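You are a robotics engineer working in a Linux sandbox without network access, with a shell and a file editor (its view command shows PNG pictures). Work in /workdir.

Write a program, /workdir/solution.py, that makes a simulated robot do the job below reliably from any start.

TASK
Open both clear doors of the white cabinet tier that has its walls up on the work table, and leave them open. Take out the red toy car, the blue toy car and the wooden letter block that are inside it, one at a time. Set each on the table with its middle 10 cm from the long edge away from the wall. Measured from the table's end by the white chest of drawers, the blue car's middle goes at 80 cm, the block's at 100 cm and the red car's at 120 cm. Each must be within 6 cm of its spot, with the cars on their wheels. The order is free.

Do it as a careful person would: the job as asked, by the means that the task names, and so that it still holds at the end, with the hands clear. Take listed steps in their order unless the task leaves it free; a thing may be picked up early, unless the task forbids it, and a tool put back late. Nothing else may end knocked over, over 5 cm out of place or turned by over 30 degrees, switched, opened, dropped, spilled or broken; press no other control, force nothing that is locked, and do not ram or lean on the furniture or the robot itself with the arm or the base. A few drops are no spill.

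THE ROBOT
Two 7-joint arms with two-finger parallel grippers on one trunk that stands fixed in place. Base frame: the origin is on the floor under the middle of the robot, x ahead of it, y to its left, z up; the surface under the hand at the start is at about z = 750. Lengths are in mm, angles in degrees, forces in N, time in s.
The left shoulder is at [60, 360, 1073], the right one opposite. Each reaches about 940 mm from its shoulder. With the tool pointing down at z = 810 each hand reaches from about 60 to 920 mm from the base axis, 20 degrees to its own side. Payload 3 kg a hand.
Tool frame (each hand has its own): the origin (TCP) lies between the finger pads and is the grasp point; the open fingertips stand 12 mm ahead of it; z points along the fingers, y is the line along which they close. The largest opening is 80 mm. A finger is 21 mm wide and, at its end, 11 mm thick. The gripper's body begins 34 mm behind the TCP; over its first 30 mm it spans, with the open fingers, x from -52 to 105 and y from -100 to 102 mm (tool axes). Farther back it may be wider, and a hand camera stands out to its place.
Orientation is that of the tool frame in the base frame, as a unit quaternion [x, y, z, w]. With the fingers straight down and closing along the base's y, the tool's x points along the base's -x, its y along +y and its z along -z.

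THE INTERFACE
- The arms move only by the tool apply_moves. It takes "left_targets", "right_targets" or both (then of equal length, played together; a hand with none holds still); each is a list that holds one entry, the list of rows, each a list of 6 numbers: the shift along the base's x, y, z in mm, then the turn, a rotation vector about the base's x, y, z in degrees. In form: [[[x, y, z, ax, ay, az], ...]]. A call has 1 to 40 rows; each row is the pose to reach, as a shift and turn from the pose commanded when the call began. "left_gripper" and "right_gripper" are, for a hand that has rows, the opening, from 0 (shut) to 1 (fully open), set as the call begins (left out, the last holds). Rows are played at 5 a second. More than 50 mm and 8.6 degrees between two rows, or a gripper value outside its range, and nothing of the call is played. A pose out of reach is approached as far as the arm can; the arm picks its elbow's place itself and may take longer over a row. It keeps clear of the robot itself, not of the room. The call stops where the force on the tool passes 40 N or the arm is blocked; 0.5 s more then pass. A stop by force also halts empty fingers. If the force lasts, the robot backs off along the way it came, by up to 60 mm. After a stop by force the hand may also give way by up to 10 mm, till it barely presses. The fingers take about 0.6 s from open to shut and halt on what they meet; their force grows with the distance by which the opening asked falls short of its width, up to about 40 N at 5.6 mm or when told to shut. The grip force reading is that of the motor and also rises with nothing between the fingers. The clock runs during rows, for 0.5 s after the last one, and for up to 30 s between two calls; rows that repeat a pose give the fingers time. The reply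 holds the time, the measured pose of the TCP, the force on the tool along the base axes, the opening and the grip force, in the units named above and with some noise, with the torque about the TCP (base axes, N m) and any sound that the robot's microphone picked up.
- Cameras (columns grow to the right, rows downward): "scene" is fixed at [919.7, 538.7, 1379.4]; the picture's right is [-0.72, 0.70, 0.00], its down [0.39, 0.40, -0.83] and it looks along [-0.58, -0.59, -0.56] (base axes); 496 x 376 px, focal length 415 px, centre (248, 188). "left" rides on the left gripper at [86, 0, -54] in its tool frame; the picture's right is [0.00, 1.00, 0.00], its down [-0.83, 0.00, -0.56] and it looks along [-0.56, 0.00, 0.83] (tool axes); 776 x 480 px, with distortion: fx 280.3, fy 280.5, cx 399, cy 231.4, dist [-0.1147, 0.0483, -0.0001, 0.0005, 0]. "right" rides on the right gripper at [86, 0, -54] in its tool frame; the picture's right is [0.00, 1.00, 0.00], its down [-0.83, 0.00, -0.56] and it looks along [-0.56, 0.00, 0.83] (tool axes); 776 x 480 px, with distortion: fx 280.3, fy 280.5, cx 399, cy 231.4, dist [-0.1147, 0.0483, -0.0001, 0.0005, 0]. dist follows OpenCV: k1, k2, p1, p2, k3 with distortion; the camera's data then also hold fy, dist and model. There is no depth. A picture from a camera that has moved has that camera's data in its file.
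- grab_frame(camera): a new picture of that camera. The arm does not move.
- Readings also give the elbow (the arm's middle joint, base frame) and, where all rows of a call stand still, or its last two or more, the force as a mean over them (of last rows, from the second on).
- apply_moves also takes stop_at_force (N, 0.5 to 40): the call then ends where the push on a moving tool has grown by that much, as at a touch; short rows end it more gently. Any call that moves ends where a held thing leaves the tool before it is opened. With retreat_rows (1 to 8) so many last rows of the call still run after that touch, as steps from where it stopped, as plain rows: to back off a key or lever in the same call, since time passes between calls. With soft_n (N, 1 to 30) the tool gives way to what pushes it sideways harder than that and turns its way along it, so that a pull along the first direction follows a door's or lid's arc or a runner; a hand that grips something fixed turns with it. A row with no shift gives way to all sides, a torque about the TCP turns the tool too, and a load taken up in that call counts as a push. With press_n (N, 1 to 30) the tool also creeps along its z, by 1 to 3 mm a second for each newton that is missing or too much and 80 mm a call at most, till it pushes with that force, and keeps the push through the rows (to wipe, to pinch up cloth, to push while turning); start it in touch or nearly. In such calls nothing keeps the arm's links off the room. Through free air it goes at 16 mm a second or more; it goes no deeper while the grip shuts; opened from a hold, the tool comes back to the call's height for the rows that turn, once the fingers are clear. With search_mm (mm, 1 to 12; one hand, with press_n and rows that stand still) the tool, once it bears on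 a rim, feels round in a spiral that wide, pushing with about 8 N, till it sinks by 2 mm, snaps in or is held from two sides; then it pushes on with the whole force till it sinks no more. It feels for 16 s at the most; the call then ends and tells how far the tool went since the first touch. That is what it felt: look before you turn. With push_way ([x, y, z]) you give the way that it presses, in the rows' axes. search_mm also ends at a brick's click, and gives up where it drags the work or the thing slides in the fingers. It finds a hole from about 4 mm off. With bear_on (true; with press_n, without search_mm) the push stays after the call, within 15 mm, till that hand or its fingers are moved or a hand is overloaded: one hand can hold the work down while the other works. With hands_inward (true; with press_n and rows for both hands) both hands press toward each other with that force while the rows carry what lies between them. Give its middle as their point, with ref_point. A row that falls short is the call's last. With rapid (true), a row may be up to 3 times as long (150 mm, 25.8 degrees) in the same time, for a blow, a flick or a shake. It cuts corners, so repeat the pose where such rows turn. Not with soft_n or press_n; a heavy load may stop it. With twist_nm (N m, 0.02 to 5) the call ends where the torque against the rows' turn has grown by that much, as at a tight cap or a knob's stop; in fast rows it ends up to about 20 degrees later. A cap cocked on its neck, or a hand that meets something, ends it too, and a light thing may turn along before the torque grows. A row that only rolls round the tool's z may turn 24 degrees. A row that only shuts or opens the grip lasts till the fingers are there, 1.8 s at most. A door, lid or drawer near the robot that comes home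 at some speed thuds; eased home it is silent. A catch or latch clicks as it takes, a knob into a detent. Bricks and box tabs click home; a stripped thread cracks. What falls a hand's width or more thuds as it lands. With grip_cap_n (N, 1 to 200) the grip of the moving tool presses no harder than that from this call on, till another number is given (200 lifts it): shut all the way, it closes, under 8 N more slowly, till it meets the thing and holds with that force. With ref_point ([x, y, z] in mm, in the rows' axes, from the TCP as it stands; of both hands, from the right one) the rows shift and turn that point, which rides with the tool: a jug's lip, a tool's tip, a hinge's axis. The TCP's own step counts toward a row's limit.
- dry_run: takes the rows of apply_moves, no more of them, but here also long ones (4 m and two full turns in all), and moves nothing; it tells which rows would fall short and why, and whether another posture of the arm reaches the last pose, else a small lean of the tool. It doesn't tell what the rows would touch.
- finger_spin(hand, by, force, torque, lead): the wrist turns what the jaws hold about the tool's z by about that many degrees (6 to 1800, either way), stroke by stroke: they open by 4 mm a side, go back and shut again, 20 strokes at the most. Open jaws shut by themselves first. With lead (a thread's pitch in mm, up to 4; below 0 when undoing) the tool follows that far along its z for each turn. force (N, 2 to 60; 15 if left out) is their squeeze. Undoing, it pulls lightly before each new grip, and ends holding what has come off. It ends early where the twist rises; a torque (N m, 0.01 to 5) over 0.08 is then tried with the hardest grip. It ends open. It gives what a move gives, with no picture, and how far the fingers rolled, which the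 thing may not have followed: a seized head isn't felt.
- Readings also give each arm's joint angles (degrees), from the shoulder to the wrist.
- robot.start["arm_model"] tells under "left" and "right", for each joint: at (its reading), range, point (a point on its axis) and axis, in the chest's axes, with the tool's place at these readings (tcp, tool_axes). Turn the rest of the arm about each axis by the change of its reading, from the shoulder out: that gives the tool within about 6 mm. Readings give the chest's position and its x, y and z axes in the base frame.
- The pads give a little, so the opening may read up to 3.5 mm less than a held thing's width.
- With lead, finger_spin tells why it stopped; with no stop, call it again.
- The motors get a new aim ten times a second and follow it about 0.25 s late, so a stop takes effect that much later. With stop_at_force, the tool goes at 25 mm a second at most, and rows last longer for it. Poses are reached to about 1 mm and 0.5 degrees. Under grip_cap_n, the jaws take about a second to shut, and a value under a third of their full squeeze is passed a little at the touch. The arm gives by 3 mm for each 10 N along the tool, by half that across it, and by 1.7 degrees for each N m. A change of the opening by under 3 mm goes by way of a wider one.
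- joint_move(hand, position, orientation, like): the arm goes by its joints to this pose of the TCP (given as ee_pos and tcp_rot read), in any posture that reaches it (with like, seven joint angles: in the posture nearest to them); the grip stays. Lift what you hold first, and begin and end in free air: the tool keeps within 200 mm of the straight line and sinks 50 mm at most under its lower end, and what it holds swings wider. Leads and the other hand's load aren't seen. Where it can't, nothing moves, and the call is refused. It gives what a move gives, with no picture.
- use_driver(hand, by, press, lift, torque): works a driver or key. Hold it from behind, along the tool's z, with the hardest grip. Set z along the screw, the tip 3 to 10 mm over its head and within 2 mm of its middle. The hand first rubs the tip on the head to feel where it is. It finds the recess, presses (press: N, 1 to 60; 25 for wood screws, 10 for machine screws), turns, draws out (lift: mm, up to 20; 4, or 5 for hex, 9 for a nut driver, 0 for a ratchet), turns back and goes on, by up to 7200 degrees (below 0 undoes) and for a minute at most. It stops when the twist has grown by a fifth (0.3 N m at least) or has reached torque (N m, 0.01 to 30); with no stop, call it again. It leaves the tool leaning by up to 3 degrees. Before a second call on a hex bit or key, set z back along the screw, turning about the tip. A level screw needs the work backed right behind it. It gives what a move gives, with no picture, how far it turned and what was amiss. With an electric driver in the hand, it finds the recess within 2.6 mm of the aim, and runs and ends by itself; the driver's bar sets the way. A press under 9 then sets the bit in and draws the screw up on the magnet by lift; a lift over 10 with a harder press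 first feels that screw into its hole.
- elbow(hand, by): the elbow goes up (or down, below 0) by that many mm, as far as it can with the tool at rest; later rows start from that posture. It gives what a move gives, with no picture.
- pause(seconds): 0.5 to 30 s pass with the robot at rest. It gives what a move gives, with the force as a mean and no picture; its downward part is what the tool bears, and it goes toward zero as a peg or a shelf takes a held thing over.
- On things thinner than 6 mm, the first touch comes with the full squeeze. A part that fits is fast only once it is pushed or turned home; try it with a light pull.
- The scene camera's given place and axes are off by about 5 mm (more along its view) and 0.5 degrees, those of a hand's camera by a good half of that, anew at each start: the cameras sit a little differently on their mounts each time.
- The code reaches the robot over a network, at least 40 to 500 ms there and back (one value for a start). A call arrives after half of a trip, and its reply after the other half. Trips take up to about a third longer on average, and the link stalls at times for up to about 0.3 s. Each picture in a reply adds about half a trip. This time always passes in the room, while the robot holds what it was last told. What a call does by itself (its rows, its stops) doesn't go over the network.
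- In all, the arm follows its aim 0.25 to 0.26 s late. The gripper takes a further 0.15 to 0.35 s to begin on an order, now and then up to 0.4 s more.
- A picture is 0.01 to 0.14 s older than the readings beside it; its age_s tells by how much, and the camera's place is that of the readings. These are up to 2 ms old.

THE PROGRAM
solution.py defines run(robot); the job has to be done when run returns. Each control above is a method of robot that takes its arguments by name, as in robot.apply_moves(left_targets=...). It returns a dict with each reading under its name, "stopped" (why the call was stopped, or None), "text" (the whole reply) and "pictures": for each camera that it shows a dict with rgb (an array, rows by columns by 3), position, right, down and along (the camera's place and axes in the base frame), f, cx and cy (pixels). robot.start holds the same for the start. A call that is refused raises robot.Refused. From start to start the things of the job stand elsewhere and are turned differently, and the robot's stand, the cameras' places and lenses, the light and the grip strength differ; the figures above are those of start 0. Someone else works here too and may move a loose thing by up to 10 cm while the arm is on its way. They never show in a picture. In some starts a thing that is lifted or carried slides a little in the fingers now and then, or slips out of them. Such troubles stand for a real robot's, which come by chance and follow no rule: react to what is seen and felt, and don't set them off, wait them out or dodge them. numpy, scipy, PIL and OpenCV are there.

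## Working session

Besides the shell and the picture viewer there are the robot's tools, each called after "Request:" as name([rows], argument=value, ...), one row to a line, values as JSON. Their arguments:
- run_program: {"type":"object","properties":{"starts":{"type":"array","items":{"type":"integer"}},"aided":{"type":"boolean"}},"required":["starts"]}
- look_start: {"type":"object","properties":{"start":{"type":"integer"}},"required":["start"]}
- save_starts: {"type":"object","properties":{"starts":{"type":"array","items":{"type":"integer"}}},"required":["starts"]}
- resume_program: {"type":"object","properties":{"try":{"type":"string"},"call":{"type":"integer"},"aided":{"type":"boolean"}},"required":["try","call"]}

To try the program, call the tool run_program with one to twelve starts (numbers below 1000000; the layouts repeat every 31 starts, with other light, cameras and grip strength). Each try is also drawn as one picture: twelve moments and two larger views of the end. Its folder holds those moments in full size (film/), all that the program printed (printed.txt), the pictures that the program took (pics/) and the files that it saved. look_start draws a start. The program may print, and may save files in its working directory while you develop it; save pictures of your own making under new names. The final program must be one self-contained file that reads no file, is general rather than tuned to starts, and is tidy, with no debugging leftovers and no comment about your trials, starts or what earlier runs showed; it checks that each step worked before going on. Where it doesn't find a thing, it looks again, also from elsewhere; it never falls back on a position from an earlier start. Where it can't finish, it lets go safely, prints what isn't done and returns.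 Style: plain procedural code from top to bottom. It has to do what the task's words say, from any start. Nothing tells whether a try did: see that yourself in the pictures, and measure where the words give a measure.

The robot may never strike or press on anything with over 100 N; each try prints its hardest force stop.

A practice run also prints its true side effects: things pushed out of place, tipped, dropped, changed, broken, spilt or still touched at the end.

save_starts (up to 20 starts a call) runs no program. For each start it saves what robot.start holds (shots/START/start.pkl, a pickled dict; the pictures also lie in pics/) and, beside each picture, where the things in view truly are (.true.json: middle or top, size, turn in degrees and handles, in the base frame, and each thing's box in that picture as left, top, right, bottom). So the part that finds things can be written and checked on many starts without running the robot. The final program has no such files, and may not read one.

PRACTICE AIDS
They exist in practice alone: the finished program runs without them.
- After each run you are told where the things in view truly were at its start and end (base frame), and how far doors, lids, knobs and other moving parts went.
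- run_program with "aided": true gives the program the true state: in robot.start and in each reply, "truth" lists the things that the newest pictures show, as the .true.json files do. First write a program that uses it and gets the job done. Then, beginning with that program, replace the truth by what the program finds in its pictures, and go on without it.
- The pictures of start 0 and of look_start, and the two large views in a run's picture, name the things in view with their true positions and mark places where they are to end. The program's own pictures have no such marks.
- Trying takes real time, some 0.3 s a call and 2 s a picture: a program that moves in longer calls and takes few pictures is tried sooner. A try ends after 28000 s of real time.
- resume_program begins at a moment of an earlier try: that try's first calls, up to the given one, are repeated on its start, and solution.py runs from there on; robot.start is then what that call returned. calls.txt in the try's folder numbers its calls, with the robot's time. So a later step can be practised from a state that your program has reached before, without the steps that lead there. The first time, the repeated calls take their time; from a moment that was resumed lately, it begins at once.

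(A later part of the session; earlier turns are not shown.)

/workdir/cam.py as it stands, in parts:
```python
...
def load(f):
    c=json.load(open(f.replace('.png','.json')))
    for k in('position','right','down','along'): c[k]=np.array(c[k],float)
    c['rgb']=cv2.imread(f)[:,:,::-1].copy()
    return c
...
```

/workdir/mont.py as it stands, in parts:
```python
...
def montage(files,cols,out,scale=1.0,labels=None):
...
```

```bash
cd /workdir; for d in $(ls -d runs/* | tail -6); do echo == $d; grep -E 'MOVED|SLIP|DROP|NOPLAN|REFUSED|dropped|survey|Error|reach' $d/printed.txt | cut -c1-230; done; head -32 $d/printed.txt | cut -c1-200
```

```text
== runs/007_start18
DROP red car [ 425.   27. 1025.  101.   -7.    3.]
  PIC 4 dropped [('toy', [421.0, 53.0, 781.0], -118.0, 0), ('toy', [765.0, -199.0, 794.0], -90.0, 0), ('let', [735.0, -89.0, 781.0], -90.0, 0)] [[584.0, -89.0]]
MOVED blue car [ 765. -199.  -90.] [ 816. -203.  -91.]
MOVED blue car [ 816. -203.  -91.] [ 834. -204.  -92.]
DROP block [ 4.450e+02 -1.160e+02  1.025e+03  1.200e+01 -1.000e+00  1.500e+01]
  PIC 10 dropped [('toy', [421.0, 53.0, 781.0], -118.0, 0), ('toy', [834.0, -204.0, 794.0], -92.0, 0), ('let', [284.0, -225.0, 768.0], -23.0, 90)] [[584.0, -89.0]]
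  PIC 11 survey [('toy', [421.0, 53.0, 781.0], -118.0, 0), ('toy', [834.0, -204.0, 794.0], -92.0, 0), ('let', [284.0, -225.0, 768.0], -23.0, 90)] [[584.0, -89.0]]
== runs/007_start2
SLIP red car
DROP red car [ 775.  110. 1025.   90.   -0.    0.]
  PIC 4 dropped [('toy', [919.0, 108.0, 794.0], -113.0, 180), ('toy', [796.0, -110.0, 794.0], -90.0, 0), ('let', [766.0, 0.0, 781.0], -90.0, 0)] [[615.0, 0.0]]
MOVED blue car [ 796. -110.  -90.] [ 740. -114.  -91.]
DROP blue car [ 466. -143. 1025.  -82.  -12.    4.]
  PIC 9 dropped [('toy', [919.0, 108.0, 794.0], -113.0, 180), ('toy', [352.0, -185.0, 781.0], 26.0, 0), ('let', [766.0, 0.0, 781.0], -90.0, 0)] [[615.0, 0.0]]
DROP block [ 476.   15. 1025.  -92.    9.  -10.]
  PIC 12 dropped [('toy', [919.0, 108.0, 794.0], -113.0, 180), ('toy', [352.0, -185.0, 781.0], 26.0, 0), ('let', [566.0, -49.0, 768.0], -172.0, 90)] [[615.0, 0.0]]
  PIC 13 survey [('toy', [919.0, 108.0, 794.0], -113.0, 180), ('toy', [352.0, -185.0, 781.0], 26.0, 0), ('let', [566.0, -49.0, 768.0], -172.0, 90)] [[615.0, 0.0]]
== runs/007_start23
DROP red car [ 5.020e+02  1.640e+02  1.025e+03  8.500e+01 -1.000e+00  2.000e+00]
  PIC 4 dropped [('toy', [502.0, 161.0, 781.0], -98.0, 0), ('toy', [815.0, -94.0, 794.0], -90.0, 0), ('let', [785.0, 16.0, 781.0], -90.0, 0)] [[634.0, 16.0]]
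DROP blue car [ 476. -122. 1025.  -82.  -11.    5.]
  PIC 7 dropped [('toy', [502.0, 161.0, 781.0], -98.0, 0), ('toy', [400.0, -78.0, 781.0], -126.0, 180), ('let', [785.0, 16.0, 781.0], -90.0, 0)] [[634.0, 16.0]]
DROP block [ 477.   50. 1025.  -94.   -9.  -21.]
  PIC 10 dropped [('toy', [502.0, 161.0, 781.0], -98.0, 0), ('toy', [400.0, -78.0, 781.0], -126.0, 180), ('let', [376.0, 43.0, 768.0], -100.0, 180)] [[634.0, 16.0]]
  PIC 11 survey [('toy', [502.0, 161.0, 781.0], -98.0, 0), ('toy', [400.0, -78.0, 781.0], -126.0, 180), ('let', [376.0, 43.0, 768.0], -100.0, 180)] [[634.0, 16.0]]
== runs/007_start3
DROP red car [ 4.220e+02  9.700e+01  1.025e+03  7.900e+01 -2.000e+00 -1.000e+00]
  PIC 4 dropped [('toy', [451.0, 136.0, 779.0], -64.0, 111), ('toy', [765.0, -145.0, 794.0], -90.0, 0), ('let', [735.0, -35.0, 781.0], -90.0, 0)] [[584.0, -35.0]]
DROP blue car [ 744. -145. 1025.  -90.    0.    0.]
  PIC 7 dropped [('toy', [451.0, 136.0, 779.0], -64.0, 111), ('toy', [743.0, -147.0, 794.0], -90.0, 0), ('let', [735.0, -35.0, 781.0], -90.0, 0)] [[584.0, -35.0]]
DROP block [ 446.  -17. 1025.  -94.  -11.  -17.]
  PIC 10 dropped [('toy', [451.0, 136.0, 779.0], -64.0, 111), ('toy', [743.0, -147.0, 794.0], -90.0, 0), ('let', [409.0, 39.0, 768.0], -125.0, 180)] [[584.0, -35.0]]
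  PIC 11 survey [('toy', [451.0, 136.0, 779.0], -64.0, 111), ('toy', [743.0, -147.0, 794.0], -90.0, 0), ('let', [409.0, 39.0, 768.0], -125.0, 180)] [[584.0, -35.0]]
== runs/007_start5
DROP red car [ 437.   88. 1025.   99.    3.    5.]
  PIC 4 dropped [('toy', [409.0, 54.0, 781.0], -60.0, 0), ('toy', [765.0, -152.0, 794.0], -90.0, 0), ('let', [735.0, -42.0, 781.0], -90.0, 0)] [[584.0, -42.0]]
MOVED blue car [ 765. -152.  -90.] [806. -96. -89.]
MOVED blue car [806. -96. -89.] [814. -84. -90.]
DROP block [ 432.  -26. 1025.  -10.  -25.   -6.]
  PIC 10 dropped [('toy', [409.0, 54.0, 781.0], -60.0, 0), ('toy', [814.0, -84.0, 794.0], -90.0, 0), ('let', [391.0, -168.0, 768.0], -37.0, 90)] [[584.0, -42.0]]
  PIC 11 survey [('toy', [409.0, 54.0, 781.0], -60.0, 0), ('toy', [814.0, -84.0, 794.0], -90.0, 0), ('let', [391.0, -168.0, 768.0], -37.0, 90)] [[584.0, -42.0]]
== runs/007_start8
DROP red car [ 744.   85. 1025.   90.    0.    0.]
  PIC 4 dropped [('toy', [741.0, 82.0, 794.0], -90.0, 0), ('toy', [765.0, -135.0, 794.0], -90.0, 0), ('let', [735.0, -25.0, 781.0], -90.0, 0)] [[584.0, -25.0]]
DROP blue car [ 448. -176. 1025.  -86.    2.    2.]
  PIC 7 dropped [('toy', [741.0, 82.0, 794.0], -90.0, 0), ('toy', [356.0, -227.0, 781.0], -146.0, 180), ('let', [735.0, -25.0, 781.0], -90.0, 0)] [[584.0, -25.0]]
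DROP block [ 454.  -61. 1025.  -92.    4.   23.]
  PIC 10 dropped [('toy', [741.0, 82.0, 794.0], -90.0, 0), ('toy', [356.0, -227.0, 781.0], -146.0, 180), ('let', [439.0, -72.0, 768.0], -99.0, 0)] [[584.0, -25.0]]
  PIC 11 survey [('toy', [741.0, 82.0, 794.0], -90.0, 0), ('toy', [356.0, -227.0, 781.0], -146.0, 180), ('let', [439.0, -72.0, 768.0], -99.0, 0)] [[584.0, -25.0]]
    3.0 joint r [380.4, -619.5, 1099.5] F [1.7, -0.1, 0.6] w 80.1 J [-37, -29, 0, 145, -8, 57, 47]
  PIC 0 table [('toy', [765.0, 85.0, 794.0], -90.0, 0), ('toy', [765.0, -135.0, 794.0], -90.0, 0), ('let', [735.0, -25.0, 781.0], -90.0, 0)] [[584.0, -25.0]]
    4.2 apply l [580.4, 248.2, 1075.2] F [-0.7, 0.0, -0.2] w 79.8 J [8, -3, 4, 121, 0, 62, 12]
    6.2 joint l [429.8, -0.0, 1089.9] F [0.4, -0.4, 0.8] w 79.8 J [41, -6, 3, 123, 0, 63, 44]
  PIC 1 tier [('toy', [765.0, 85.0, 794.0], -90.0, 0), ('toy', [765.0, -135.0, 794.0], -90.0, 0), ('let', [735.0, -25.0, 781.0], -90.0, 0)] [[584.0, -25.0]]
   10.1 joint r [400.2, -500.2, 1099.7] F [0.0, 0.3, -0.7] w 80.1 J [-22, -34, 0, 147, 0, 67, -22]
PLAN red car left [765.  85. 796.  90.   0.   0.] 32.6717449342148 19.669665936248876 [ 48.  44. -40.  69.  27.  76.  99.]
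   12.4 joint l [633.9, 84.9, 1075.0] F [0.0, 0.6, 0.1] w 79.8 J [68, 22, -49, 97, 17, 69, 105]
   13.8 apply l [744.8, 84.2, 1024.1] F [1.0, 0.9, 0.3] w 69.9 J [48, 45, -41, 69, 28, 76, 99]
  PIC 2 hover [('toy', [765.0, 85.0, 794.0], -90.0, 0), ('toy', [765.0, -135.0, 794.0], -90.0, 0), ('let', [735.0, -25.0, 781.0], -90.0, 0)] [[584.0, -25.0]]
   15.7 apply l [764.9, 85.4, 864.3] F [1.3, -0.7, 0.6] w 69.9 J [44, 58, -36, 69, 34, 63, 96]
  PIC 3 above [('toy', [765.0, 85.0, 794.0], -90.0, 0), ('toy', [765.0, -135.0, 794.0], -90.0, 0), ('let', [735.0, -25.0, 781.0], -90.0, 0)] [[584.0, -25.0]]
   17.5 apply l [766.4, 85.3, 797.3] F [-0.1, -1.0, 0.3] w 69.9 J [42, 64, -33, 67, 35, 58, 96]
   19.6 apply l [766.4, 85.4, 795.9] F [0.5, -0.4, -0.3] w 37.6 J [42, 65, -33, 67, 35, 58, 96]
   21.5 apply l [741.3, 82.6, 1024.9] F [-0.1, -0.5, -1.8] w 37.6 J [48, 44, -41, 70, 28, 76, 100]
   22.4 apply l [741.4, 82.4, 1025.1] F [-1.0, 0.0, -1.2] w 37.6 J [48, 44, -40, 70, 28, 76, 100]
   24.4 apply l [741.5, 82.4, 1024.9] F [-0.7, 0.2, -0.6] w 79.9 J [48, 44, -40, 70, 28, 75, 100] heard: thud
DROP red car [ 744.   85. 1025.   90.    0.    0.]
   26.0 apply l [693.4, 82.0, 1059.1] F [0.4, -0.2, -1.0] w 79.9 J [58, 34, -45, 83, 24, 73, 101]
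  PIC 4 dropped [('toy', [741.0, 82.0, 794.0], -90.0, 0), ('toy', [765.0, -135.0, 794.0], -90.0, 0), ('let', [735.0, -25.0, 781.0], -90.0, 0)] [[584.0, -25.0]]
   27.4 apply l [633.9, 84.0, 1074.7] F [0.3, -0.9, -0.2] w 79.9 J [68, 21, -48, 98, 17, 68, 105]
   31.5 joint l [399.6, 499.9, 1100.0] F [0.3, -1.5, -0.3] w 79.9 J [-22, -34, 0, 147, 0, 67, -22]
PLAN blue car right [ 765. -135.  796.  -90.    0.    0.] 32.67174718304561 23.820004002986224 [ 47.  40. -41.  76.  26.  73.  95.]
   35.3 joint r [634.9, -134.6, 1075.4] F [-0.3, 0.2, -0.3] w 80.1 J [74, 21, -59, 102, 19, 68, 99]
   37.4 apply r [745.7, -136.8, 1025.7] F [-0.4, 0.1, 0.4] w 70.0 J [50, 43, -48, 75, 32, 75, 92]
  PIC 5 hover [('toy', [741.0, 82.0, 794.0], -90.0, 0), ('toy', [765.0, -135.0, 794.0], -90.0, 0), ('let', [735.0, -25.0, 781.0], -90.0, 0)] [[584.0, -25.0]]
   39.2 apply r [765.2, -135.3, 863.8] F [0.4, 0.3, 0.2] w 70.0 J [45, 57, -41, 75, 38, 62, 90]
  PIC 6 above [('toy', [741.0, 82.0, 794.0], -90.0, 0), ('toy', [765.0, -135.0, 794.0], -90.0, 0), ('let', [735.0, -25.0, 781.0], -90.0, 0)] [[584.0, -25.0]]
   41.2 apply r [765.4, -135.9, 796.5] F [-0.6, -0.1, -0.5] w 70.0 J [44, 63, -39, 73, 41, 58, 89]
   44.0 apply r [766.2, -135.9, 796.6] F [0.5, 0.7, 1.3] w 37.6 J [44, 63, -39, 73, 41, 58, 89]
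   45.9 apply r [746.9, -131.9, 1023.9] F [-0.2, 0.6, -1.0] w 37.6 J [50, 44, -47, 74, 32, 75, 93]
   48.0 apply r [447.3, -177.1, 1027.1] F [0.9, -0.6, -0.8] w 37.6 J [52, -21, -27, 146, -10, 50, 119]
```

```bash
cd /workdir && ls && ls src runs && cat src/a_head.py src/b_arm.py
```

```text
body.py
cam.py
col.py
cover.py
cover2.py
kin.py
lib0.py
mont.py
ov.py
pics
runs
shots
solution.py
src
start0
tab.py
view
runs:
002_start1
004_start0
005_start0
006_start0
007_start18
007_start2
007_start23
007_start3
007_start5
007_start8

src:
a_head.py
b_arm.py
c_move.py
d_plan.py
dev_collect.py
dev_log.py
"""Opens both doors of the raised cabinet tier and sets its three toys on the table.

Lengths are in mm and angles in degrees. A hand's pose is [x, y, z, yaw, roll, pitch]:
yaw 0 closes the fingers along y, roll lifts one finger, pitch leans about the closing line.
A place on the table is [x, y, yaw]. The tier's own axes start in the middle of its doors
and point inward and to the left; the table's start at the front corner by the chest of drawers.
"""
import itertools

import cv2
import numpy as np
from scipy.optimize import minimize
from scipy.spatial.transform import Rotation

SIDE = {"left": 1, "right": -1}
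TABLE_Z = 750.0
SPOTS = {"red car": (100, 1200), "blue car": (100, 800), "block": (100, 1000)}

TIER_FLOOR_Z = 763.0
HINGE_Y = 213.0
DOOR_AJAR, DOOR_OPEN = 18.0, 135.0
CARRY_Z = 1025.0
TRAVEL_Z = 1075.0
# Walls, rims, sill and top bar as (low, high) corners in the tier's axes.
TIER_BOXES = [((-4, -239, 952), (4, 239, 962)), ((-4, -112, 962), (4, -88, 971)), ((-4, 88, 962), (4, 112, 971)),
              ((-9, -243, 750), (5, 243, 790)), ((396, -243, 750), (411, 243, 971)),
              ((-4, 231, 750), (411, 240, 968)), ((-4, -240, 750), (411, -231, 968)),
              ((-9, 222, 750), (411, 243, 788)), ((-9, -243, 750), (411, -222, 788)),
              ((-4, 210, 750), (4, 240, 962)), ((-4, -240, 750), (4, -210, 962))]

# The hand and wrist as balls (x, y, z, radius) in tool axes.
HAND_BALLS = ([(x, y, z, 18) for x in (-13, 13) for y in (-85, -43, 0, 43, 85) for z in (-52, -82)]
              + [(86, 0, -56, 22), (55, 0, -82, 12), (-35, 0, -54, 21), (0, 62, -128, 32), (0, -62, -128, 32),
                 (0, 0, -125, 46), (0, 0, -165, 46), (0, 0, -205, 47), (0, 0, -245, 47)])
# The forearm as balls (outward along the wrist's axis, toward the elbow, radius).
FOREARM_BALLS = [(14, 0, 47), (-32, 0, 47), (-78, 0, 47), (-88, 45, 38), (-85, 90, 34), (-70, 135, 38),
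                 (-40, 180, 48), (0, 230, 58), (0, 300, 58)]


class GiveUp(Exception):
    """A step can't be finished."""


# ---------------------------------------------------------------- geometry

def about_z(degrees):
    return Rotation.from_euler("z", degrees, degrees=True).as_matrix()


def to_base(place, points):
    """Points given in the axes of a place, in the base frame."""
    return np.asarray(points, float) @ about_z(place[2]).T + [place[0], place[1], 0]


def to_local(place, points):
    return (np.asarray(points, float) - [place[0], place[1], 0]) @ about_z(place[2])


def wrap(angle, period=360.0):
    return (angle + period / 2) % period - period / 2


def tool_rotation(pose):
    return Rotation.from_euler("ZXY", np.asarray(pose, float)[..., 3:] + [0, 0, 180], degrees=True)


def between(start, waypoints, step, turn):
    """Poses along straight legs through the waypoints, at most step mm and turn degrees apart."""
    poses = []
    for end in waypoints:
        change = np.asarray(end, float) - start
        count = max(np.linalg.norm(change[..., :3], axis=-1).max() / step,
                    np.abs(change[..., 3:]).sum(axis=-1).max() / turn, 1)
        count = int(np.ceil(count - 1e-6))
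        poses += [start + change * i / count for i in range(1, count + 1)]
        start = poses[-1]
    return poses


# ---------------------------------------------------------------- arm model

def arm_state(job, hand, joints):
    """For rows of joint angles: the TCP, the tool's axes, and each joint's point and axis."""
    model = job["arms"][hand]
    turn = np.tile(np.array(job["readings"]["chest axes"], float).T, (len(joints), 1, 1))
    shift = np.tile(np.array(job["readings"]["chest position"], float), (len(joints), 1))
    points, axes = [], []
    for i in range(7):
        point, axis = np.array(model["point"][i]), np.array(model["axis"][i])
        points.append(turn @ point + shift)
        axes.append(turn @ axis)
        turn = turn @ Rotation.from_rotvec(np.outer(joints[:, i] - model["at"][i], axis), degrees=True).as_matrix()
        shift = points[-1] - turn @ point
    return turn @ model["tcp"] + shift, turn @ np.array(model["tool_axes"]).T, np.stack(points, 1), np.stack(axes, 1)


def solve_joints(job, hand, joints, poses, rounds):
    """Joint angles that reach the poses with the least change, and the mm by which they fall short."""
    wanted = tool_rotation(poses).as_matrix()
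    for _ in range(rounds):
        tcp, tool, points, axes = arm_state(job, hand, joints)
        error = np.hstack([(poses[:, :3] - tcp) / 1000, Rotation.from_matrix(wanted @ tool.transpose(0, 2, 1)).as_rotvec()])
        jacobian = np.concatenate([np.cross(axes, (tcp[:, None] - points) / 1000), axes], axis=2)
        normal = jacobian.transpose(0, 2, 1) @ jacobian + 1e-4 * np.eye(6)
        change = np.degrees(jacobian @ np.linalg.solve(normal, error[..., None]))[..., 0]
        joints = joints + change / np.maximum(1, np.abs(change).max(axis=1, keepdims=True) / 20)
    return joints, np.linalg.norm(error * [1000, 1000, 1000, 200, 200, 200], axis=1)


def elbow_up(job, hand, poses, swing=0.0):
    """Postures for the poses with the elbow up, swung outward by about swing degrees."""
    side = SIDE[hand]
    shoulder = np.array(job["arms"][hand]["point"][0])
    inward = -side * np.degrees(np.arctan2(poses[:, 1] - shoulder[1], poses[:, 0] - shoulder[0]))
    joints = np.tile([0.0, 15.0, 0.0, 105.0, 0.0, 60.0, 0.0], (len(poses), 1))
    joints[:, 0], joints[:, 2], joints[:, 6] = inward - swing, swing, inward + side * poses[:, 3]
    return solve_joints(job, hand, joints, poses, 14)[0]


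def obstacles(job, but=None):
    """The tier, its open doors and the toys as boxes: (place, low corner, high corner)."""
    tier = job["tier"]
    boxes = [(tier, low, high) for low, high in TIER_BOXES]
    for side in (1, -1):
        hinge = to_base(tier, (0, side * HINGE_Y, 0))
        boxes.append(((hinge[0], hinge[1], tier[2] - side * (90 + DOOR_OPEN)), (0, -6, 790), (212, 6, 952)))
    for name, toy in job["toys"].items():
        if name != but:
            half = (18, 18, 36) if name == "block" else (62, 31, 62)
            boxes.append((toy["place"], (-half[0], -half[1], toy["floor"]), (half[0], half[1], toy["floor"] + half[2])))
    return boxes


def finger_balls(opening):
    return [(x, side * (opening / 2 + out), z, radius) for side in (1, -1) for x in (-4, 4)
            for out, z, radius in ((6, 6, 7), (8, -9, 9), (13, -25, 13))]


def clearance(job, hand, joints, tool_balls, boxes):
    """For rows of joint angles: the least gap from the hand and forearm to the boxes."""
    tcp, tool, points, axes = arm_state(job, hand, joints)
    tool_balls, arm_balls = np.array(tool_balls, float), np.array(FOREARM_BALLS, float)
    back = axes[:, 4] * np.sign(np.sum(axes[:, 4] * (points[:, 3] - points[:, 5]), axis=1, keepdims=True))
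    centres = np.concatenate([tcp[:, None] + tool_balls[:, :3] @ tool.transpose(0, 2, 1),
                              points[:, 5, None] + SIDE[hand] * arm_balls[:, :1] * axes[:, 5, None]
                              + arm_balls[:, 1:2] * back[:, None]], axis=1)
    radii = np.r_[tool_balls[:, 3], arm_balls[:, 2]]
    gap = np.full(len(joints), np.inf)
    for place, low, high in boxes:
        local = to_local(place, centres)
        gap = np.minimum(gap, (np.linalg.norm(local - np.clip(local, low, high), axis=2) - radii).min(axis=1))
    return gap


def try_paths(job, hand, joints, paths, tool_balls, boxes):
    """Plays paths (rows of waypoints) on the model. Gives each one's least gap to the boxes
    and the least angle left to a joint's limit or to the stretched arm, negative if out of reach."""
    limits = np.array(job["arms"][hand]["range"], float)
    limits[3] = 34, 200
    gap, spare = np.full(len(paths), np.inf), np.full(len(paths), np.inf)
    legs = paths.transpose(1, 0, 2)
    for poses in [legs[0]] + between(legs[0], legs[1:], 30, 25):
        joints, short = solve_joints(job, hand, joints, poses, 3)
        gap = np.minimum(gap, clearance(job, hand, joints, tool_balls, boxes))
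        spare = np.minimum(spare, np.minimum(joints - limits[:, 0], limits[:, 1] - joints).min(axis=1))
        spare[short > 2] = -1
    return gap, spare
```

```bash
cd /workdir && cat src/c_move.py src/d_plan.py src/dev_log.py src/dev_collect.py
```

```text
# ---------------------------------------------------------------- moving

def measured_pose(job, hand):
    yaw, roll, pitch = Rotation.from_quat(job["readings"][hand + "_tcp_rot"]).as_euler("ZXY", degrees=True)
    near = job["aim"][hand][3] if hand in job["aim"] else 0.0
    return np.array([*job["readings"][hand + "_ee_pos"], near + wrap(yaw - near), roll, wrap(pitch - 180)])


def take_reply(job, hand, reply, aim):
    """Keeps the readings and the pose that the next rows will count from."""
    job["readings"].update(reply)
    job["aim"][hand] = np.array(aim, float)
    reached = measured_pose(job, hand)
    if reply["stopped"] or np.linalg.norm(reached[:3] - job["aim"][hand][:3]) > 4:
        job["aim"][hand] = reached


def move(job, hand, waypoints, step=45, opening=None, **options):
    """Moves the hand straight through the waypoints. Gives the reason if it was stopped."""
    poses = between(job["aim"][hand], waypoints, step, 8)
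    if opening is not None:
        options[hand + "_gripper"] = opening / 80
    while poses:
        start = job["aim"][hand]
        count = 1
        while count < min(len(poses), 40) and np.abs(poses[count][3:] - start[3:]).sum() < 170:
            count += 1
        part, poses = np.array(poses[:count]), poses[count:]
        turns = (tool_rotation(part) * tool_rotation(start).inv()).as_rotvec(degrees=True)
        options[hand + "_targets"] = [np.hstack([part[:, :3] - start[:3], turns]).tolist()]
        reply = job["robot"].apply_moves(**options)
        take_reply(job, hand, reply, part[-1])
        if reply["stopped"]:
            return reply["stopped"]
    return None


def set_grip(job, hand, opening, force=200):
    """Opens or shuts the fingers with the hand at rest. Gives the opening that they end at."""
    move(job, hand, [job["aim"][hand]], opening=opening, grip_cap_n=force)
    return job["readings"][hand + "_width"]


def shifted(pose, by):
    return np.asarray(pose, float) + [*by, 0, 0, 0]


def travel(job, hand, pose, joints=None):
    """Takes an empty hand to a pose high over everything, into a posture with the elbow up."""
    pose = np.array(pose, float)
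    if job["aim"][hand][2] < TRAVEL_Z - 10:
        move(job, hand, [shifted(job["aim"][hand], (0, 0, TRAVEL_Z - job["aim"][hand][2]))])
    if joints is None:
        joints = elbow_up(job, hand, pose[None])[0]
    try:
        reply = job["robot"].joint_move(hand=hand, position=pose[:3].tolist(),
                                        orientation=tool_rotation(pose).as_quat().tolist(), like=joints.tolist())
        take_reply(job, hand, reply, pose)
    except job["robot"].Refused:
        move(job, hand, [pose])


def park(job, hand):
    pose = np.array([400, SIDE[hand] * 500, 1100, 0, 0, 0], float)
    if np.abs(job["aim"][hand] - pose).max() > 10:
        travel(job, hand, pose)


def take_turn(job, hand):
    """Gets the other hand out of this one's way."""
    park(job, "left" if hand == "right" else "right")


# ---------------------------------------------------------------- planning

def in_tier(job, point):
    depth, across, _ = to_local(job["tier"], (point[0], point[1], 0))
    return 0 < depth < 402 and abs(across) < 235


def grip_width(name, toy):
    if name == "block":
        return 36.0
    return 52.0 if abs(toy["roll"]) == 90 else 38.0


def grasp_pose(name, toy, angles):
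    """The pose at which a hand, turned by these angles, closes on the toy's middle."""
    roll, pitch = np.radians(np.abs(angles[1:]))
    lean = np.arccos(np.cos(roll) * np.cos(pitch))
    top = 36 if name == "block" else 50 if abs(toy["roll"]) == 90 else 62
    under_palm = top + (18 if name == "block" else 28) * np.tan(lean) - 32 / np.cos(lean)
    over_floor = 16 + 50 * np.sin(roll) + 10 * np.sin(pitch)
    least = 21 if name == "block" else 33
    middle = to_base(toy["place"], (0, -5 * np.sin(np.radians(toy["roll"])), 0))
    return np.array([middle[0], middle[1], toy["floor"] + max(least, under_palm, over_floor), *angles])


def way_in(job, name, toy, angles):
    """Three poses: high over the walls, just above the toy, and round it."""
    grasp = grasp_pose(name, toy, angles)
    above = grasp.copy()
    above[:3] -= 65 * tool_rotation(grasp).as_matrix()[:, 2]
    depth, across, _ = to_local(job["tier"], above[:3])
    if in_tier(job, grasp):
        depth, across = np.clip(depth, 135, 160), np.clip(across, -110, 110)
    elif abs(across) < 400:
        depth = min(depth, -130)
    return np.array([[*to_base(job["tier"], (depth, across, CARRY_Z)), *angles], above, grasp])


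def plan_grasp(job, name):
    """The hand, posture and way in that keep clearest of everything with the least lean."""
    toy = job["toys"][name]
    opening = min(80.0, grip_width(name, toy) + 32)
    quarter = 90 if name == "block" else 180
    pitches = (0, -10, 10, -20, 20, -30, 30, -40, 40) if name == "block" else (0, -10, 10, -20, 20)
    boxes = obstacles(job, but=name)
    goal_side = np.sign(to_base(job["table"], (*SPOTS[name], 0))[1])
    best = None
    for rolls in ((0,), (-10, 10, -20, 20, -30, 30)):
        for hand, side in SIDE.items():
            yaws = [yaw for yaw in wrap(toy["place"][2], quarter) + np.arange(-360, 361, quarter) if -230 < side * yaw < 125]
            choices = np.array(list(itertools.product(yaws, rolls, pitches, (0, 50, -50))), float)
            paths = np.array([way_in(job, name, toy, choice[:3]) for choice in choices])
            joints = elbow_up(job, hand, paths[:, 0], choices[:, 3])
            gap, spare = try_paths(job, hand, joints, paths, HAND_BALLS + finger_balls(opening), boxes)
            merit = (np.minimum(gap, 22) + 0.4 * np.minimum(spare, 15) + (side == goal_side)
                     - np.abs(choices) @ [0.005, 0.5, 0.12, 0.02])
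            merit[(gap < 3) | (spare < 2)] = -np.inf
            i = merit.argmax()
            if np.isfinite(merit[i]) and (best is None or merit[i] > best["merit"]):
                best = {"hand": hand, "path": paths[i], "joints": joints[i], "opening": opening,
                        "merit": merit[i], "gap": gap[i], "spare": spare[i], "swing": choices[i, 3]}
        if best is not None and best["gap"] > 9:
            break
    return best


import pickle,time
LOG=[]
class Spy:
    def __init__(s,robot): s.r=robot; s.start=robot.start; s.Refused=robot.Refused; s.last=dict(robot.start); s.truth=robot.start.get('truth')
    def __getattr__(s,name):
        def call(**kw):
            try: r=getattr(s.r,name)(**kw)
            except s.Refused as e:
                print('  REFUSED',name,e); raise
            s.truth=r.get('truth')
            if name=='grab_frame':
                p=dict(r['pictures'][kw['camera']]); p['truth']=r.get('truth'); p['cam']=kw['camera']; p['tag']=TAG[0]
                p['state']={k:v for k,v in s.last.items() if k.startswith(('left_','right_','time'))}
                LOG.append(p); pickle.dump(LOG,open('log.pkl','wb'))
                if r.get('truth'): print('  PIC',len(LOG)-1,TAG[0],[(t['name'][:3],t['centre'],t['yaw'],t['tilt']) for t in r['truth'] if t['name'] in('toy car','letter block')],[t['centre'][:2] for t in r['truth'] if t['name']=='base tier door frame'])
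            elif 'time_s' in r:
                s.last.update(r)
                h=kw.get('hand') or ('left' if 'left_targets' in kw else 'right')
                std=('left_','right_','chest','time_s','left joints','right joints')
                print('  %5.1f'%r['time_s'],name[:5],h[0],r[h+'_ee_pos'],'F',r[h+'_ft_force'],'w',r[h+'_width'],'J',np.round(r[h+'_joint angles']).astype(int).tolist(),*[l[:110] for l in r['text'].split('\n') if not l.startswith(std)])
            return r
        return call
TAG=['']
def true_of(job,name):
    return [t for t in (job['robot'].truth or []) if t['name']==name]
def snap(job,hand,tag):
    TAG[0]=tag; job['robot'].grab_frame(camera=hand)
def see(job):
    for t in true_of(job,'toy car')+true_of(job,'letter block'):
        if t['name']=='letter block': n='block'
        else: n=min(('red car','blue car'),key=lambda n:np.linalg.norm(job['toys'][n]['place'][:2]-t['centre'][:2]))
        job['toys'][n]={'place':np.array([*t['centre'][:2],t['yaw']]),'roll':0,'floor':t['foot_top_z'][0]}
def run(robot):
    robot=Spy(robot)
    job={'robot':robot,'readings':dict(robot.start),'arms':robot.start['arm_model'],'aim':{}}
    for h in SIDE: job['aim'][h]=measured_pose(job,h)
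    seed=int(abs(robot.start['left_ee_pos'][0]*10)+abs(robot.start['right_ee_pos'][1]*10))
    rng=np.random.default_rng(seed)
    travel(job,'right',[380,-620,1100,-80,0,-10]); snap(job,'right','table')
    travel(job,'left',[430,0,1090,0,0,0]); snap(job,'left','tier')
    X,Y,_=true_of(job,'base tier door frame')[0]['centre']
    job['tier']=np.array([X,Y,0.]); job['table']=np.array([180.,-1000,0])
    toy=lambda u,v,yaw:{'place':np.array([X+u,Y+v,yaw],float),'roll':0,'floor':763.}
    job['toys']={'red car':toy(181,110,-90),'blue car':toy(181,-110,-90),'block':toy(151,0,-90)}
    for name in SPOTS:
        for attempt in range(2):
            plan=plan_grasp(job,name)
            if plan is None: print('NOPLAN'); break
            h=plan['hand']; path=plan['path']; take_turn(job,h)
            print('PLAN',name,h,path[2],plan['gap'],plan['spare'],plan['joints'].round())
            ready=path[0].copy(); ready[:3]=X+50,ready[1],TRAVEL_Z
            travel(job,h,ready,plan['joints'])
            move(job,h,[path[0]],opening=plan['opening']); snap(job,h,'hover'); old=job['toys'][name]['place']; see(job)
            if np.linalg.norm(old[:2]-job['toys'][name]['place'][:2])<6:
                move(job,h,[path[1]]); snap(job,h,'above'); see(job)
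            if np.linalg.norm(old[:2]-job['toys'][name]['place'][:2])>=6:
                print('MOVED',name,old,job['toys'][name]['place']); move(job,h,[path[0],ready]); continue
            move(job,h,[path[2]],step=20)
            w=set_grip(job,h,0)
            if move(job,h,[path[1],path[0]]): print('SLIP',name)
            else:
                d=path[0].copy()
                if rng.random()<0.6 or name=='block': d[:2]=X-rng.uniform(130,170),d[1]*1.3
                d[3:]+=rng.uniform(-12,12,3)*[1,1,0.5]*(d[0]<X)
                if move(job,h,[d]): print('SLIP',name)
            set_grip(job,h,80)
            print('DROP',name,job['aim'][h].round())
            d=job['aim'][h].copy(); d[2]=1060; d[0]=min(d[0],X+110); move(job,h,[d,d,d]); snap(job,h,'dropped'); see(job)
            move(job,h,[ready])
            break
    travel(job,h,[X-150,Y,1080,0,0,0]); snap(job,h,'survey')
```

```bash
cd /workdir && cat cam.py mont.py col.py; cat body.py; nproc; free -g
```

```text
import numpy as np, cv2, json
def load(f):
    c=json.load(open(f.replace('.png','.json')))
    for k in('position','right','down','along'): c[k]=np.array(c[k],float)
    c['rgb']=cv2.imread(f)[:,:,::-1].copy()
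    return c
def project(c,P):
    d=np.asarray(P,float)-c['position']
    z=d@c['along']; x=d@c['right']/z; y=d@c['down']/z
    if 'dist' in c:
        k1,k2,p1,p2,k3=c['dist']; r2=x*x+y*y; g=1+k1*r2+k2*r2**2+k3*r2**3
        x,y=x*g+2*p1*x*y+p2*(r2+2*x*x), y*g+p1*(r2+2*y*y)+2*p2*x*y
    return np.stack([c['cx']+c['f']*x,c['cy']+c.get('fy',c['f'])*y],-1)
def ortho(c,o,u,v,nu,nv):
    g=np.asarray(o,float)+np.arange(nu)[None,:,None]*np.asarray(u,float)+np.arange(nv)[:,None,None]*np.asarray(v,float)
    px=project(c,g).astype(np.float32)
    return cv2.remap(c['rgb'],px[...,0],px[...,1],cv2.INTER_CUBIC)
import sys,cv2,numpy as np
def montage(files,cols,out,scale=1.0,labels=None):
    ims=[]
    for i,f in enumerate(files):
        im=cv2.imread(f) if isinstance(f,str) else f.copy()
        if scale!=1: im=cv2.resize(im,None,fx=scale,fy=scale,interpolation=cv2.INTER_AREA if scale<1 else cv2.INTER_CUBIC)
        if labels: cv2.putText(im,str(labels[i]),(5,18),0,0.6,(0,255,255),2)
        ims.append(im)
    h=max(i.shape[0] for i in ims);w=max(i.shape[1] for i in ims)
    rows=(len(ims)+cols-1)//cols
    M=np.zeros((rows*h,cols*w,3),np.uint8)
    for i,im in enumerate(ims):
        r,c=divmod(i,cols);M[r*h:r*h+im.shape[0],c*w:c*w+im.shape[1]]=im
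    cv2.imwrite(out,M)
import pickle,json,numpy as np,cv2
from cam import project
np.set_printoptions(precision=2,suppress=True,linewidth=200)
def truth(s):
    th={}
    for c in ['scene','left','right']:
        for t in json.load(open(f'shots/{s}/pics/000_{c}.true.json'))['things']: th[t['name']]=t
    return th
if __name__=='__main__':
  A={}
  for s in range(40):
    d=pickle.load(open(f'shots/{s}/start.pkl','rb')); X,Y,_=truth(s)['base tier door frame']['centre']
    for h in('left','right'):
        c=d['pictures'][h]
        for n,P in dict(floor=[(X+280,Y+v,763) for v in range(-100,100,10)],table=[(X-50,Y+v,750) for v in range(-200,200,10)],red=[(X+181+u,Y+118+v,825) for u in(-8,0,8) for v in(-10,0,10)],blue=[(X+181+u,Y-102+v,825) for u in(-8,0,8) for v in(-10,0,10)],blk=[(X+151+u,Y+v,799) for u in(-10,0,10) for v in(-10,0,10)]).items():
            px=np.round(project(c,P)).astype(int); ok=(px[:,0]>0)&(px[:,0]<775)&(px[:,1]>0)&(px[:,1]<305)
            if ok.sum()>3: A.setdefault(n,[]).append(np.median(c['rgb'][px[ok,1],px[ok,0]],0))
  for n,v in A.items():
    v=np.array(v); print(n,len(v))
    for nm,x in dict(mean=v.mean(1),lRG=np.log(v[:,0]/v[:,1]),lGB=np.log(v[:,1]/v[:,2])).items(): print('   ',nm,np.percentile(x,[0,5,25,50,75,95,100]))
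def T(r,name):
    return [t for t in r['truth'] if t['name']==name]
def run(robot):
    note(robot.start)
    for h in('left','right'):
        p=pose(h)[0]; go(robot,h,[((p[0],p[1],1100),None)])
    go(robot,'right',[((380,-600,1100),ori(-85,10))],hold=1); snap(robot,'right','table')
    go(robot,'right',[((400,-420,1100),ori())])
    go(robot,'left',[((430,40,1080),ori())],hold=1); r=snap(robot,'left','tier')
    d=T(r,'base tier door frame')[0]['centre']; X,Y=d[0],d[1]
    tb=(T(r,'work table front strip')+T(robot.start,'work table front strip'))[0]['top']
    go(robot,'left',[((X-40,Y,1030),ori())],hold=1); r=snap(robot,'left','tier2')
    ph=np.radians(45)
    off=40*np.array([np.cos(ph),0,-np.sin(ph)])+12*np.array([-np.sin(ph),0,-np.cos(ph)])
    for h,s in(('left',1),('right',-1)):
        R=Rot.from_euler('y',45,degrees=True)*ori(-90*s)
        tip=lambda x,z: np.array([X+x,Y+s*140,z])-off
        go(robot,h,[(tip(15,1030),R)],grip=1)
        go(robot,h,[(tip(15,927),R)],step=20,hold=1)
        go(robot,h,[(tip(-26,927),R)],step=3,stop_at_force=3.5)
        go(robot,h,[(tip(15,927),R),(tip(15,1010),R)])
        at=lambda a,z: np.array([X-150*np.sin(np.radians(a)),Y+s*(213-150*np.cos(np.radians(a))),z])
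        go(robot,h,[(at(19,1030),ori(-30*s)),(at(19,1000),ori(71*s))],grip=0.55,hold=1)
        snap(robot,h,'ajar')
        go(robot,h,[(at(19,945),None)],stop_at_force=3)
        go(robot,h,[(None,None)],grip=0,hold=4,grip_cap_n=8)
        go(robot,h,[(None,None)],grip=0.2,hold=2)
        go(robot,h,[(at(a,945),ori((90-a)*s)) for a in np.linspace(19,135,25)[1:]],hold=1)
        go(robot,h,[(None,None)],grip=0,hold=4)
        go(robot,h,[(None,None)],grip=0.6,hold=3,grip_cap_n=200)
        go(robot,h,[(at(135,1050),None),((400,s*420,1100),ori())],grip=1)
        snap(robot,h,'open')
    goals={'red':(tb[0]-25,tb[1]+200),'blue':(tb[0]-25,tb[1]-200),'block':(tb[0]-25,tb[1])}
    for name,h,s in(('red','left',1),('blue','right',-1),('block','right',-1)):
        def find(r,near):
            c=T(r,'letter block' if name=='block' else 'toy car')
            t=min(c,key=lambda t:np.linalg.norm(np.array(t['centre'][:2])-near))
            print('   SEE',name,t['centre'],t['yaw'],t['tilt']); return t
        go(robot,h,[((X+110,Y+s*60*(name!='block'),1060),ori())],hold=1,grip=1)
        t=find(snap(robot,h,'over_'+name),(X+170,Y+s*110*(name!='block')))
        def grasp(t):
            if name=='block':
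                yaw=(t['yaw']+45)%90-45
                return np.array([*t['centre'][:2],783.]),ori(yaw,-15)
            yaw=(t['yaw']+90*s+90)%180-90-90*s
            return np.array([*t['centre'][:2],796.]),ori(yaw)
        p,R=grasp(t)
        go(robot,h,[((min(p[0],X+150),p[1],1020),R),(p+[0,0,100],R)],hold=1)
        t=find(snap(robot,h,'pre_'+name),p[:2]); p,R=grasp(t)
        go(robot,h,[(p+[0,0,60],R)],hold=1)
        go(robot,h,[(p,R)],stop_at_force=5,hold=1)
        t=find(snap(robot,h,'at_'+name),p[:2])
        go(robot,h,[(None,None)],grip=0,hold=4)
        g=goals[name]
        go(robot,h,[(p+[0,0,60],R),((min(p[0],X+150),p[1],1030),R)])
        find(snap(robot,h,'held_'+name),p[:2])
        go(robot,h,[((*g,1030),R)])
        go(robot,h,[((*g,p[2]+15),R)])
        go(robot,h,[((*g,p[2]-30),R)],step=3,stop_at_force=4)
        go(robot,h,[(None,None)],grip=1,hold=4)
        go(robot,h,[((*g,950),R)],hold=1)
        find(snap(robot,h,'put_'+name),g)
        go(robot,h,[((*g,1050),R),((400,s*420,1100),ori())])
    go(robot,'left',[((280,50,1100),ori(0,-15))],hold=1); snap(robot,'left','end')
2
               total        used        free      shared  buff/cache   available
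Mem:               3           0           3           0           0           3
Swap:              0           0           0
```

```bash
cd /workdir && cat > logs.py <<'E'
import pickle,glob,numpy as np
def log(run): return pickle.load(open(f'/workdir/runs/{run}/log.pkl','rb'))
RUNS=['006_start0']+[f'007_start{s}' for s in (2,3,8,18,23,5)]
E
python -c "
from logs import *
from mont import montage
L=log('007_start2')
print([p['tag'] for p in L]); print(L[0].keys())
montage([p['rgb'][:,:,::-1] for p in L],3,'view/a.png',0.65,[p['tag'] for p in L])
for t in L[-1]['truth']: print(t)
"
```

```text
['table', 'tier', 'hover', 'above', 'dropped', 'hover', 'above', 'hover', 'above', 'dropped', 'hover', 'above', 'dropped', 'survey']
dict_keys(['position', 'right', 'down', 'along', 'f', 'cx', 'cy', 'fy', 'dist', 'model', 'age_s', 'rgb', 'truth', 'cam', 'tag', 'state'])
{'name': 'base tier left door', 'centre': [615.0, 109.0, 871.0], 'handles': [[613.0, 16.0, 871.0]], 'moves': 'turns', 'axis': [0.0, 0.0, -1.0], 'pivot': [615.0, 213.0, 790.0], 'now': -0.0, 'shut_open': [0.0, 150.0]}
{'name': 'base tier right door', 'centre': [615.0, -109.0, 871.0], 'handles': [[613.0, -16.0, 871.0]], 'moves': 'turns', 'axis': [0.0, 0.0, 1.0], 'pivot': [615.0, -213.0, 790.0], 'now': -0.0, 'shut_open': [0.0, 150.0]}
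{'name': 'toy car', 'centre': [919.0, 108.0, 794.0], 'size': [125.0, 62.0, 62.0], 'yaw': -113.0, 'tilt': 180, 'foot_top_z': [763.0, 825.0]}
{'name': 'work table front strip', 'top': [355.0, 0.0, 750.0], 'size': [1200.0, 240.0], 'yaw': -90.0}
{'name': 'toy car', 'centre': [352.0, -185.0, 781.0], 'size': [125.0, 62.0, 62.0], 'yaw': 26.0, 'tilt': 0, 'foot_top_z': [750.0, 812.0]}
{'name': 'letter block', 'centre': [566.0, -49.0, 768.0], 'size': [36.0, 36.0, 36.0], 'yaw': -172.0, 'tilt': 90, 'foot_top_z': [750.0, 786.0]}
{'name': 'base tier front snap bead', 'centre': [618.0, 0.0, 967.0], 'moves': 'slides', 'axis': [0.0, 0.0, -1.0], 'now': 0.0, 'shut_open': [0.0, 4.0]}
{'name': 'base tier door frame', 'centre': [615.0, 0.0, 846.0], 'handles': [[615.0, 0.0, 963.0]], 'moves': 'turns', 'axis': [0.0, -1.0, 0.0], 'pivot': [615.0, 0.0, 768.0], 'now': 89.9, 'shut_open': [0.0, 90.0]}
{'name': 'rubber mallet', 'centre': [565.0, -470.0, 779.0], 'size': [319.0, 101.0, 58.0], 'yaw': -86.0, 'tilt': 0, 'foot_top_z': [750.0, 808.0], 'handles': [[558.0, -370.0, 765.0]]}
{'name': 'sponge', 'centre': [560.0, -720.0, 766.0], 'corners': [[609.0, -698.0, 753.0], [521.0, -683.0, 753.0], [511.0, -742.0, 767.0], [599.0, -757.0, 779.0]], 'top_z': 782.0}
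{'name': 'base tier right snap bead', 'centre': [816.0, -234.0, 967.0], 'moves': 'slides', 'axis': [0.0, 0.0, -1.0], 'now': 0.0, 'shut_open': [0.0, 4.0]}
```

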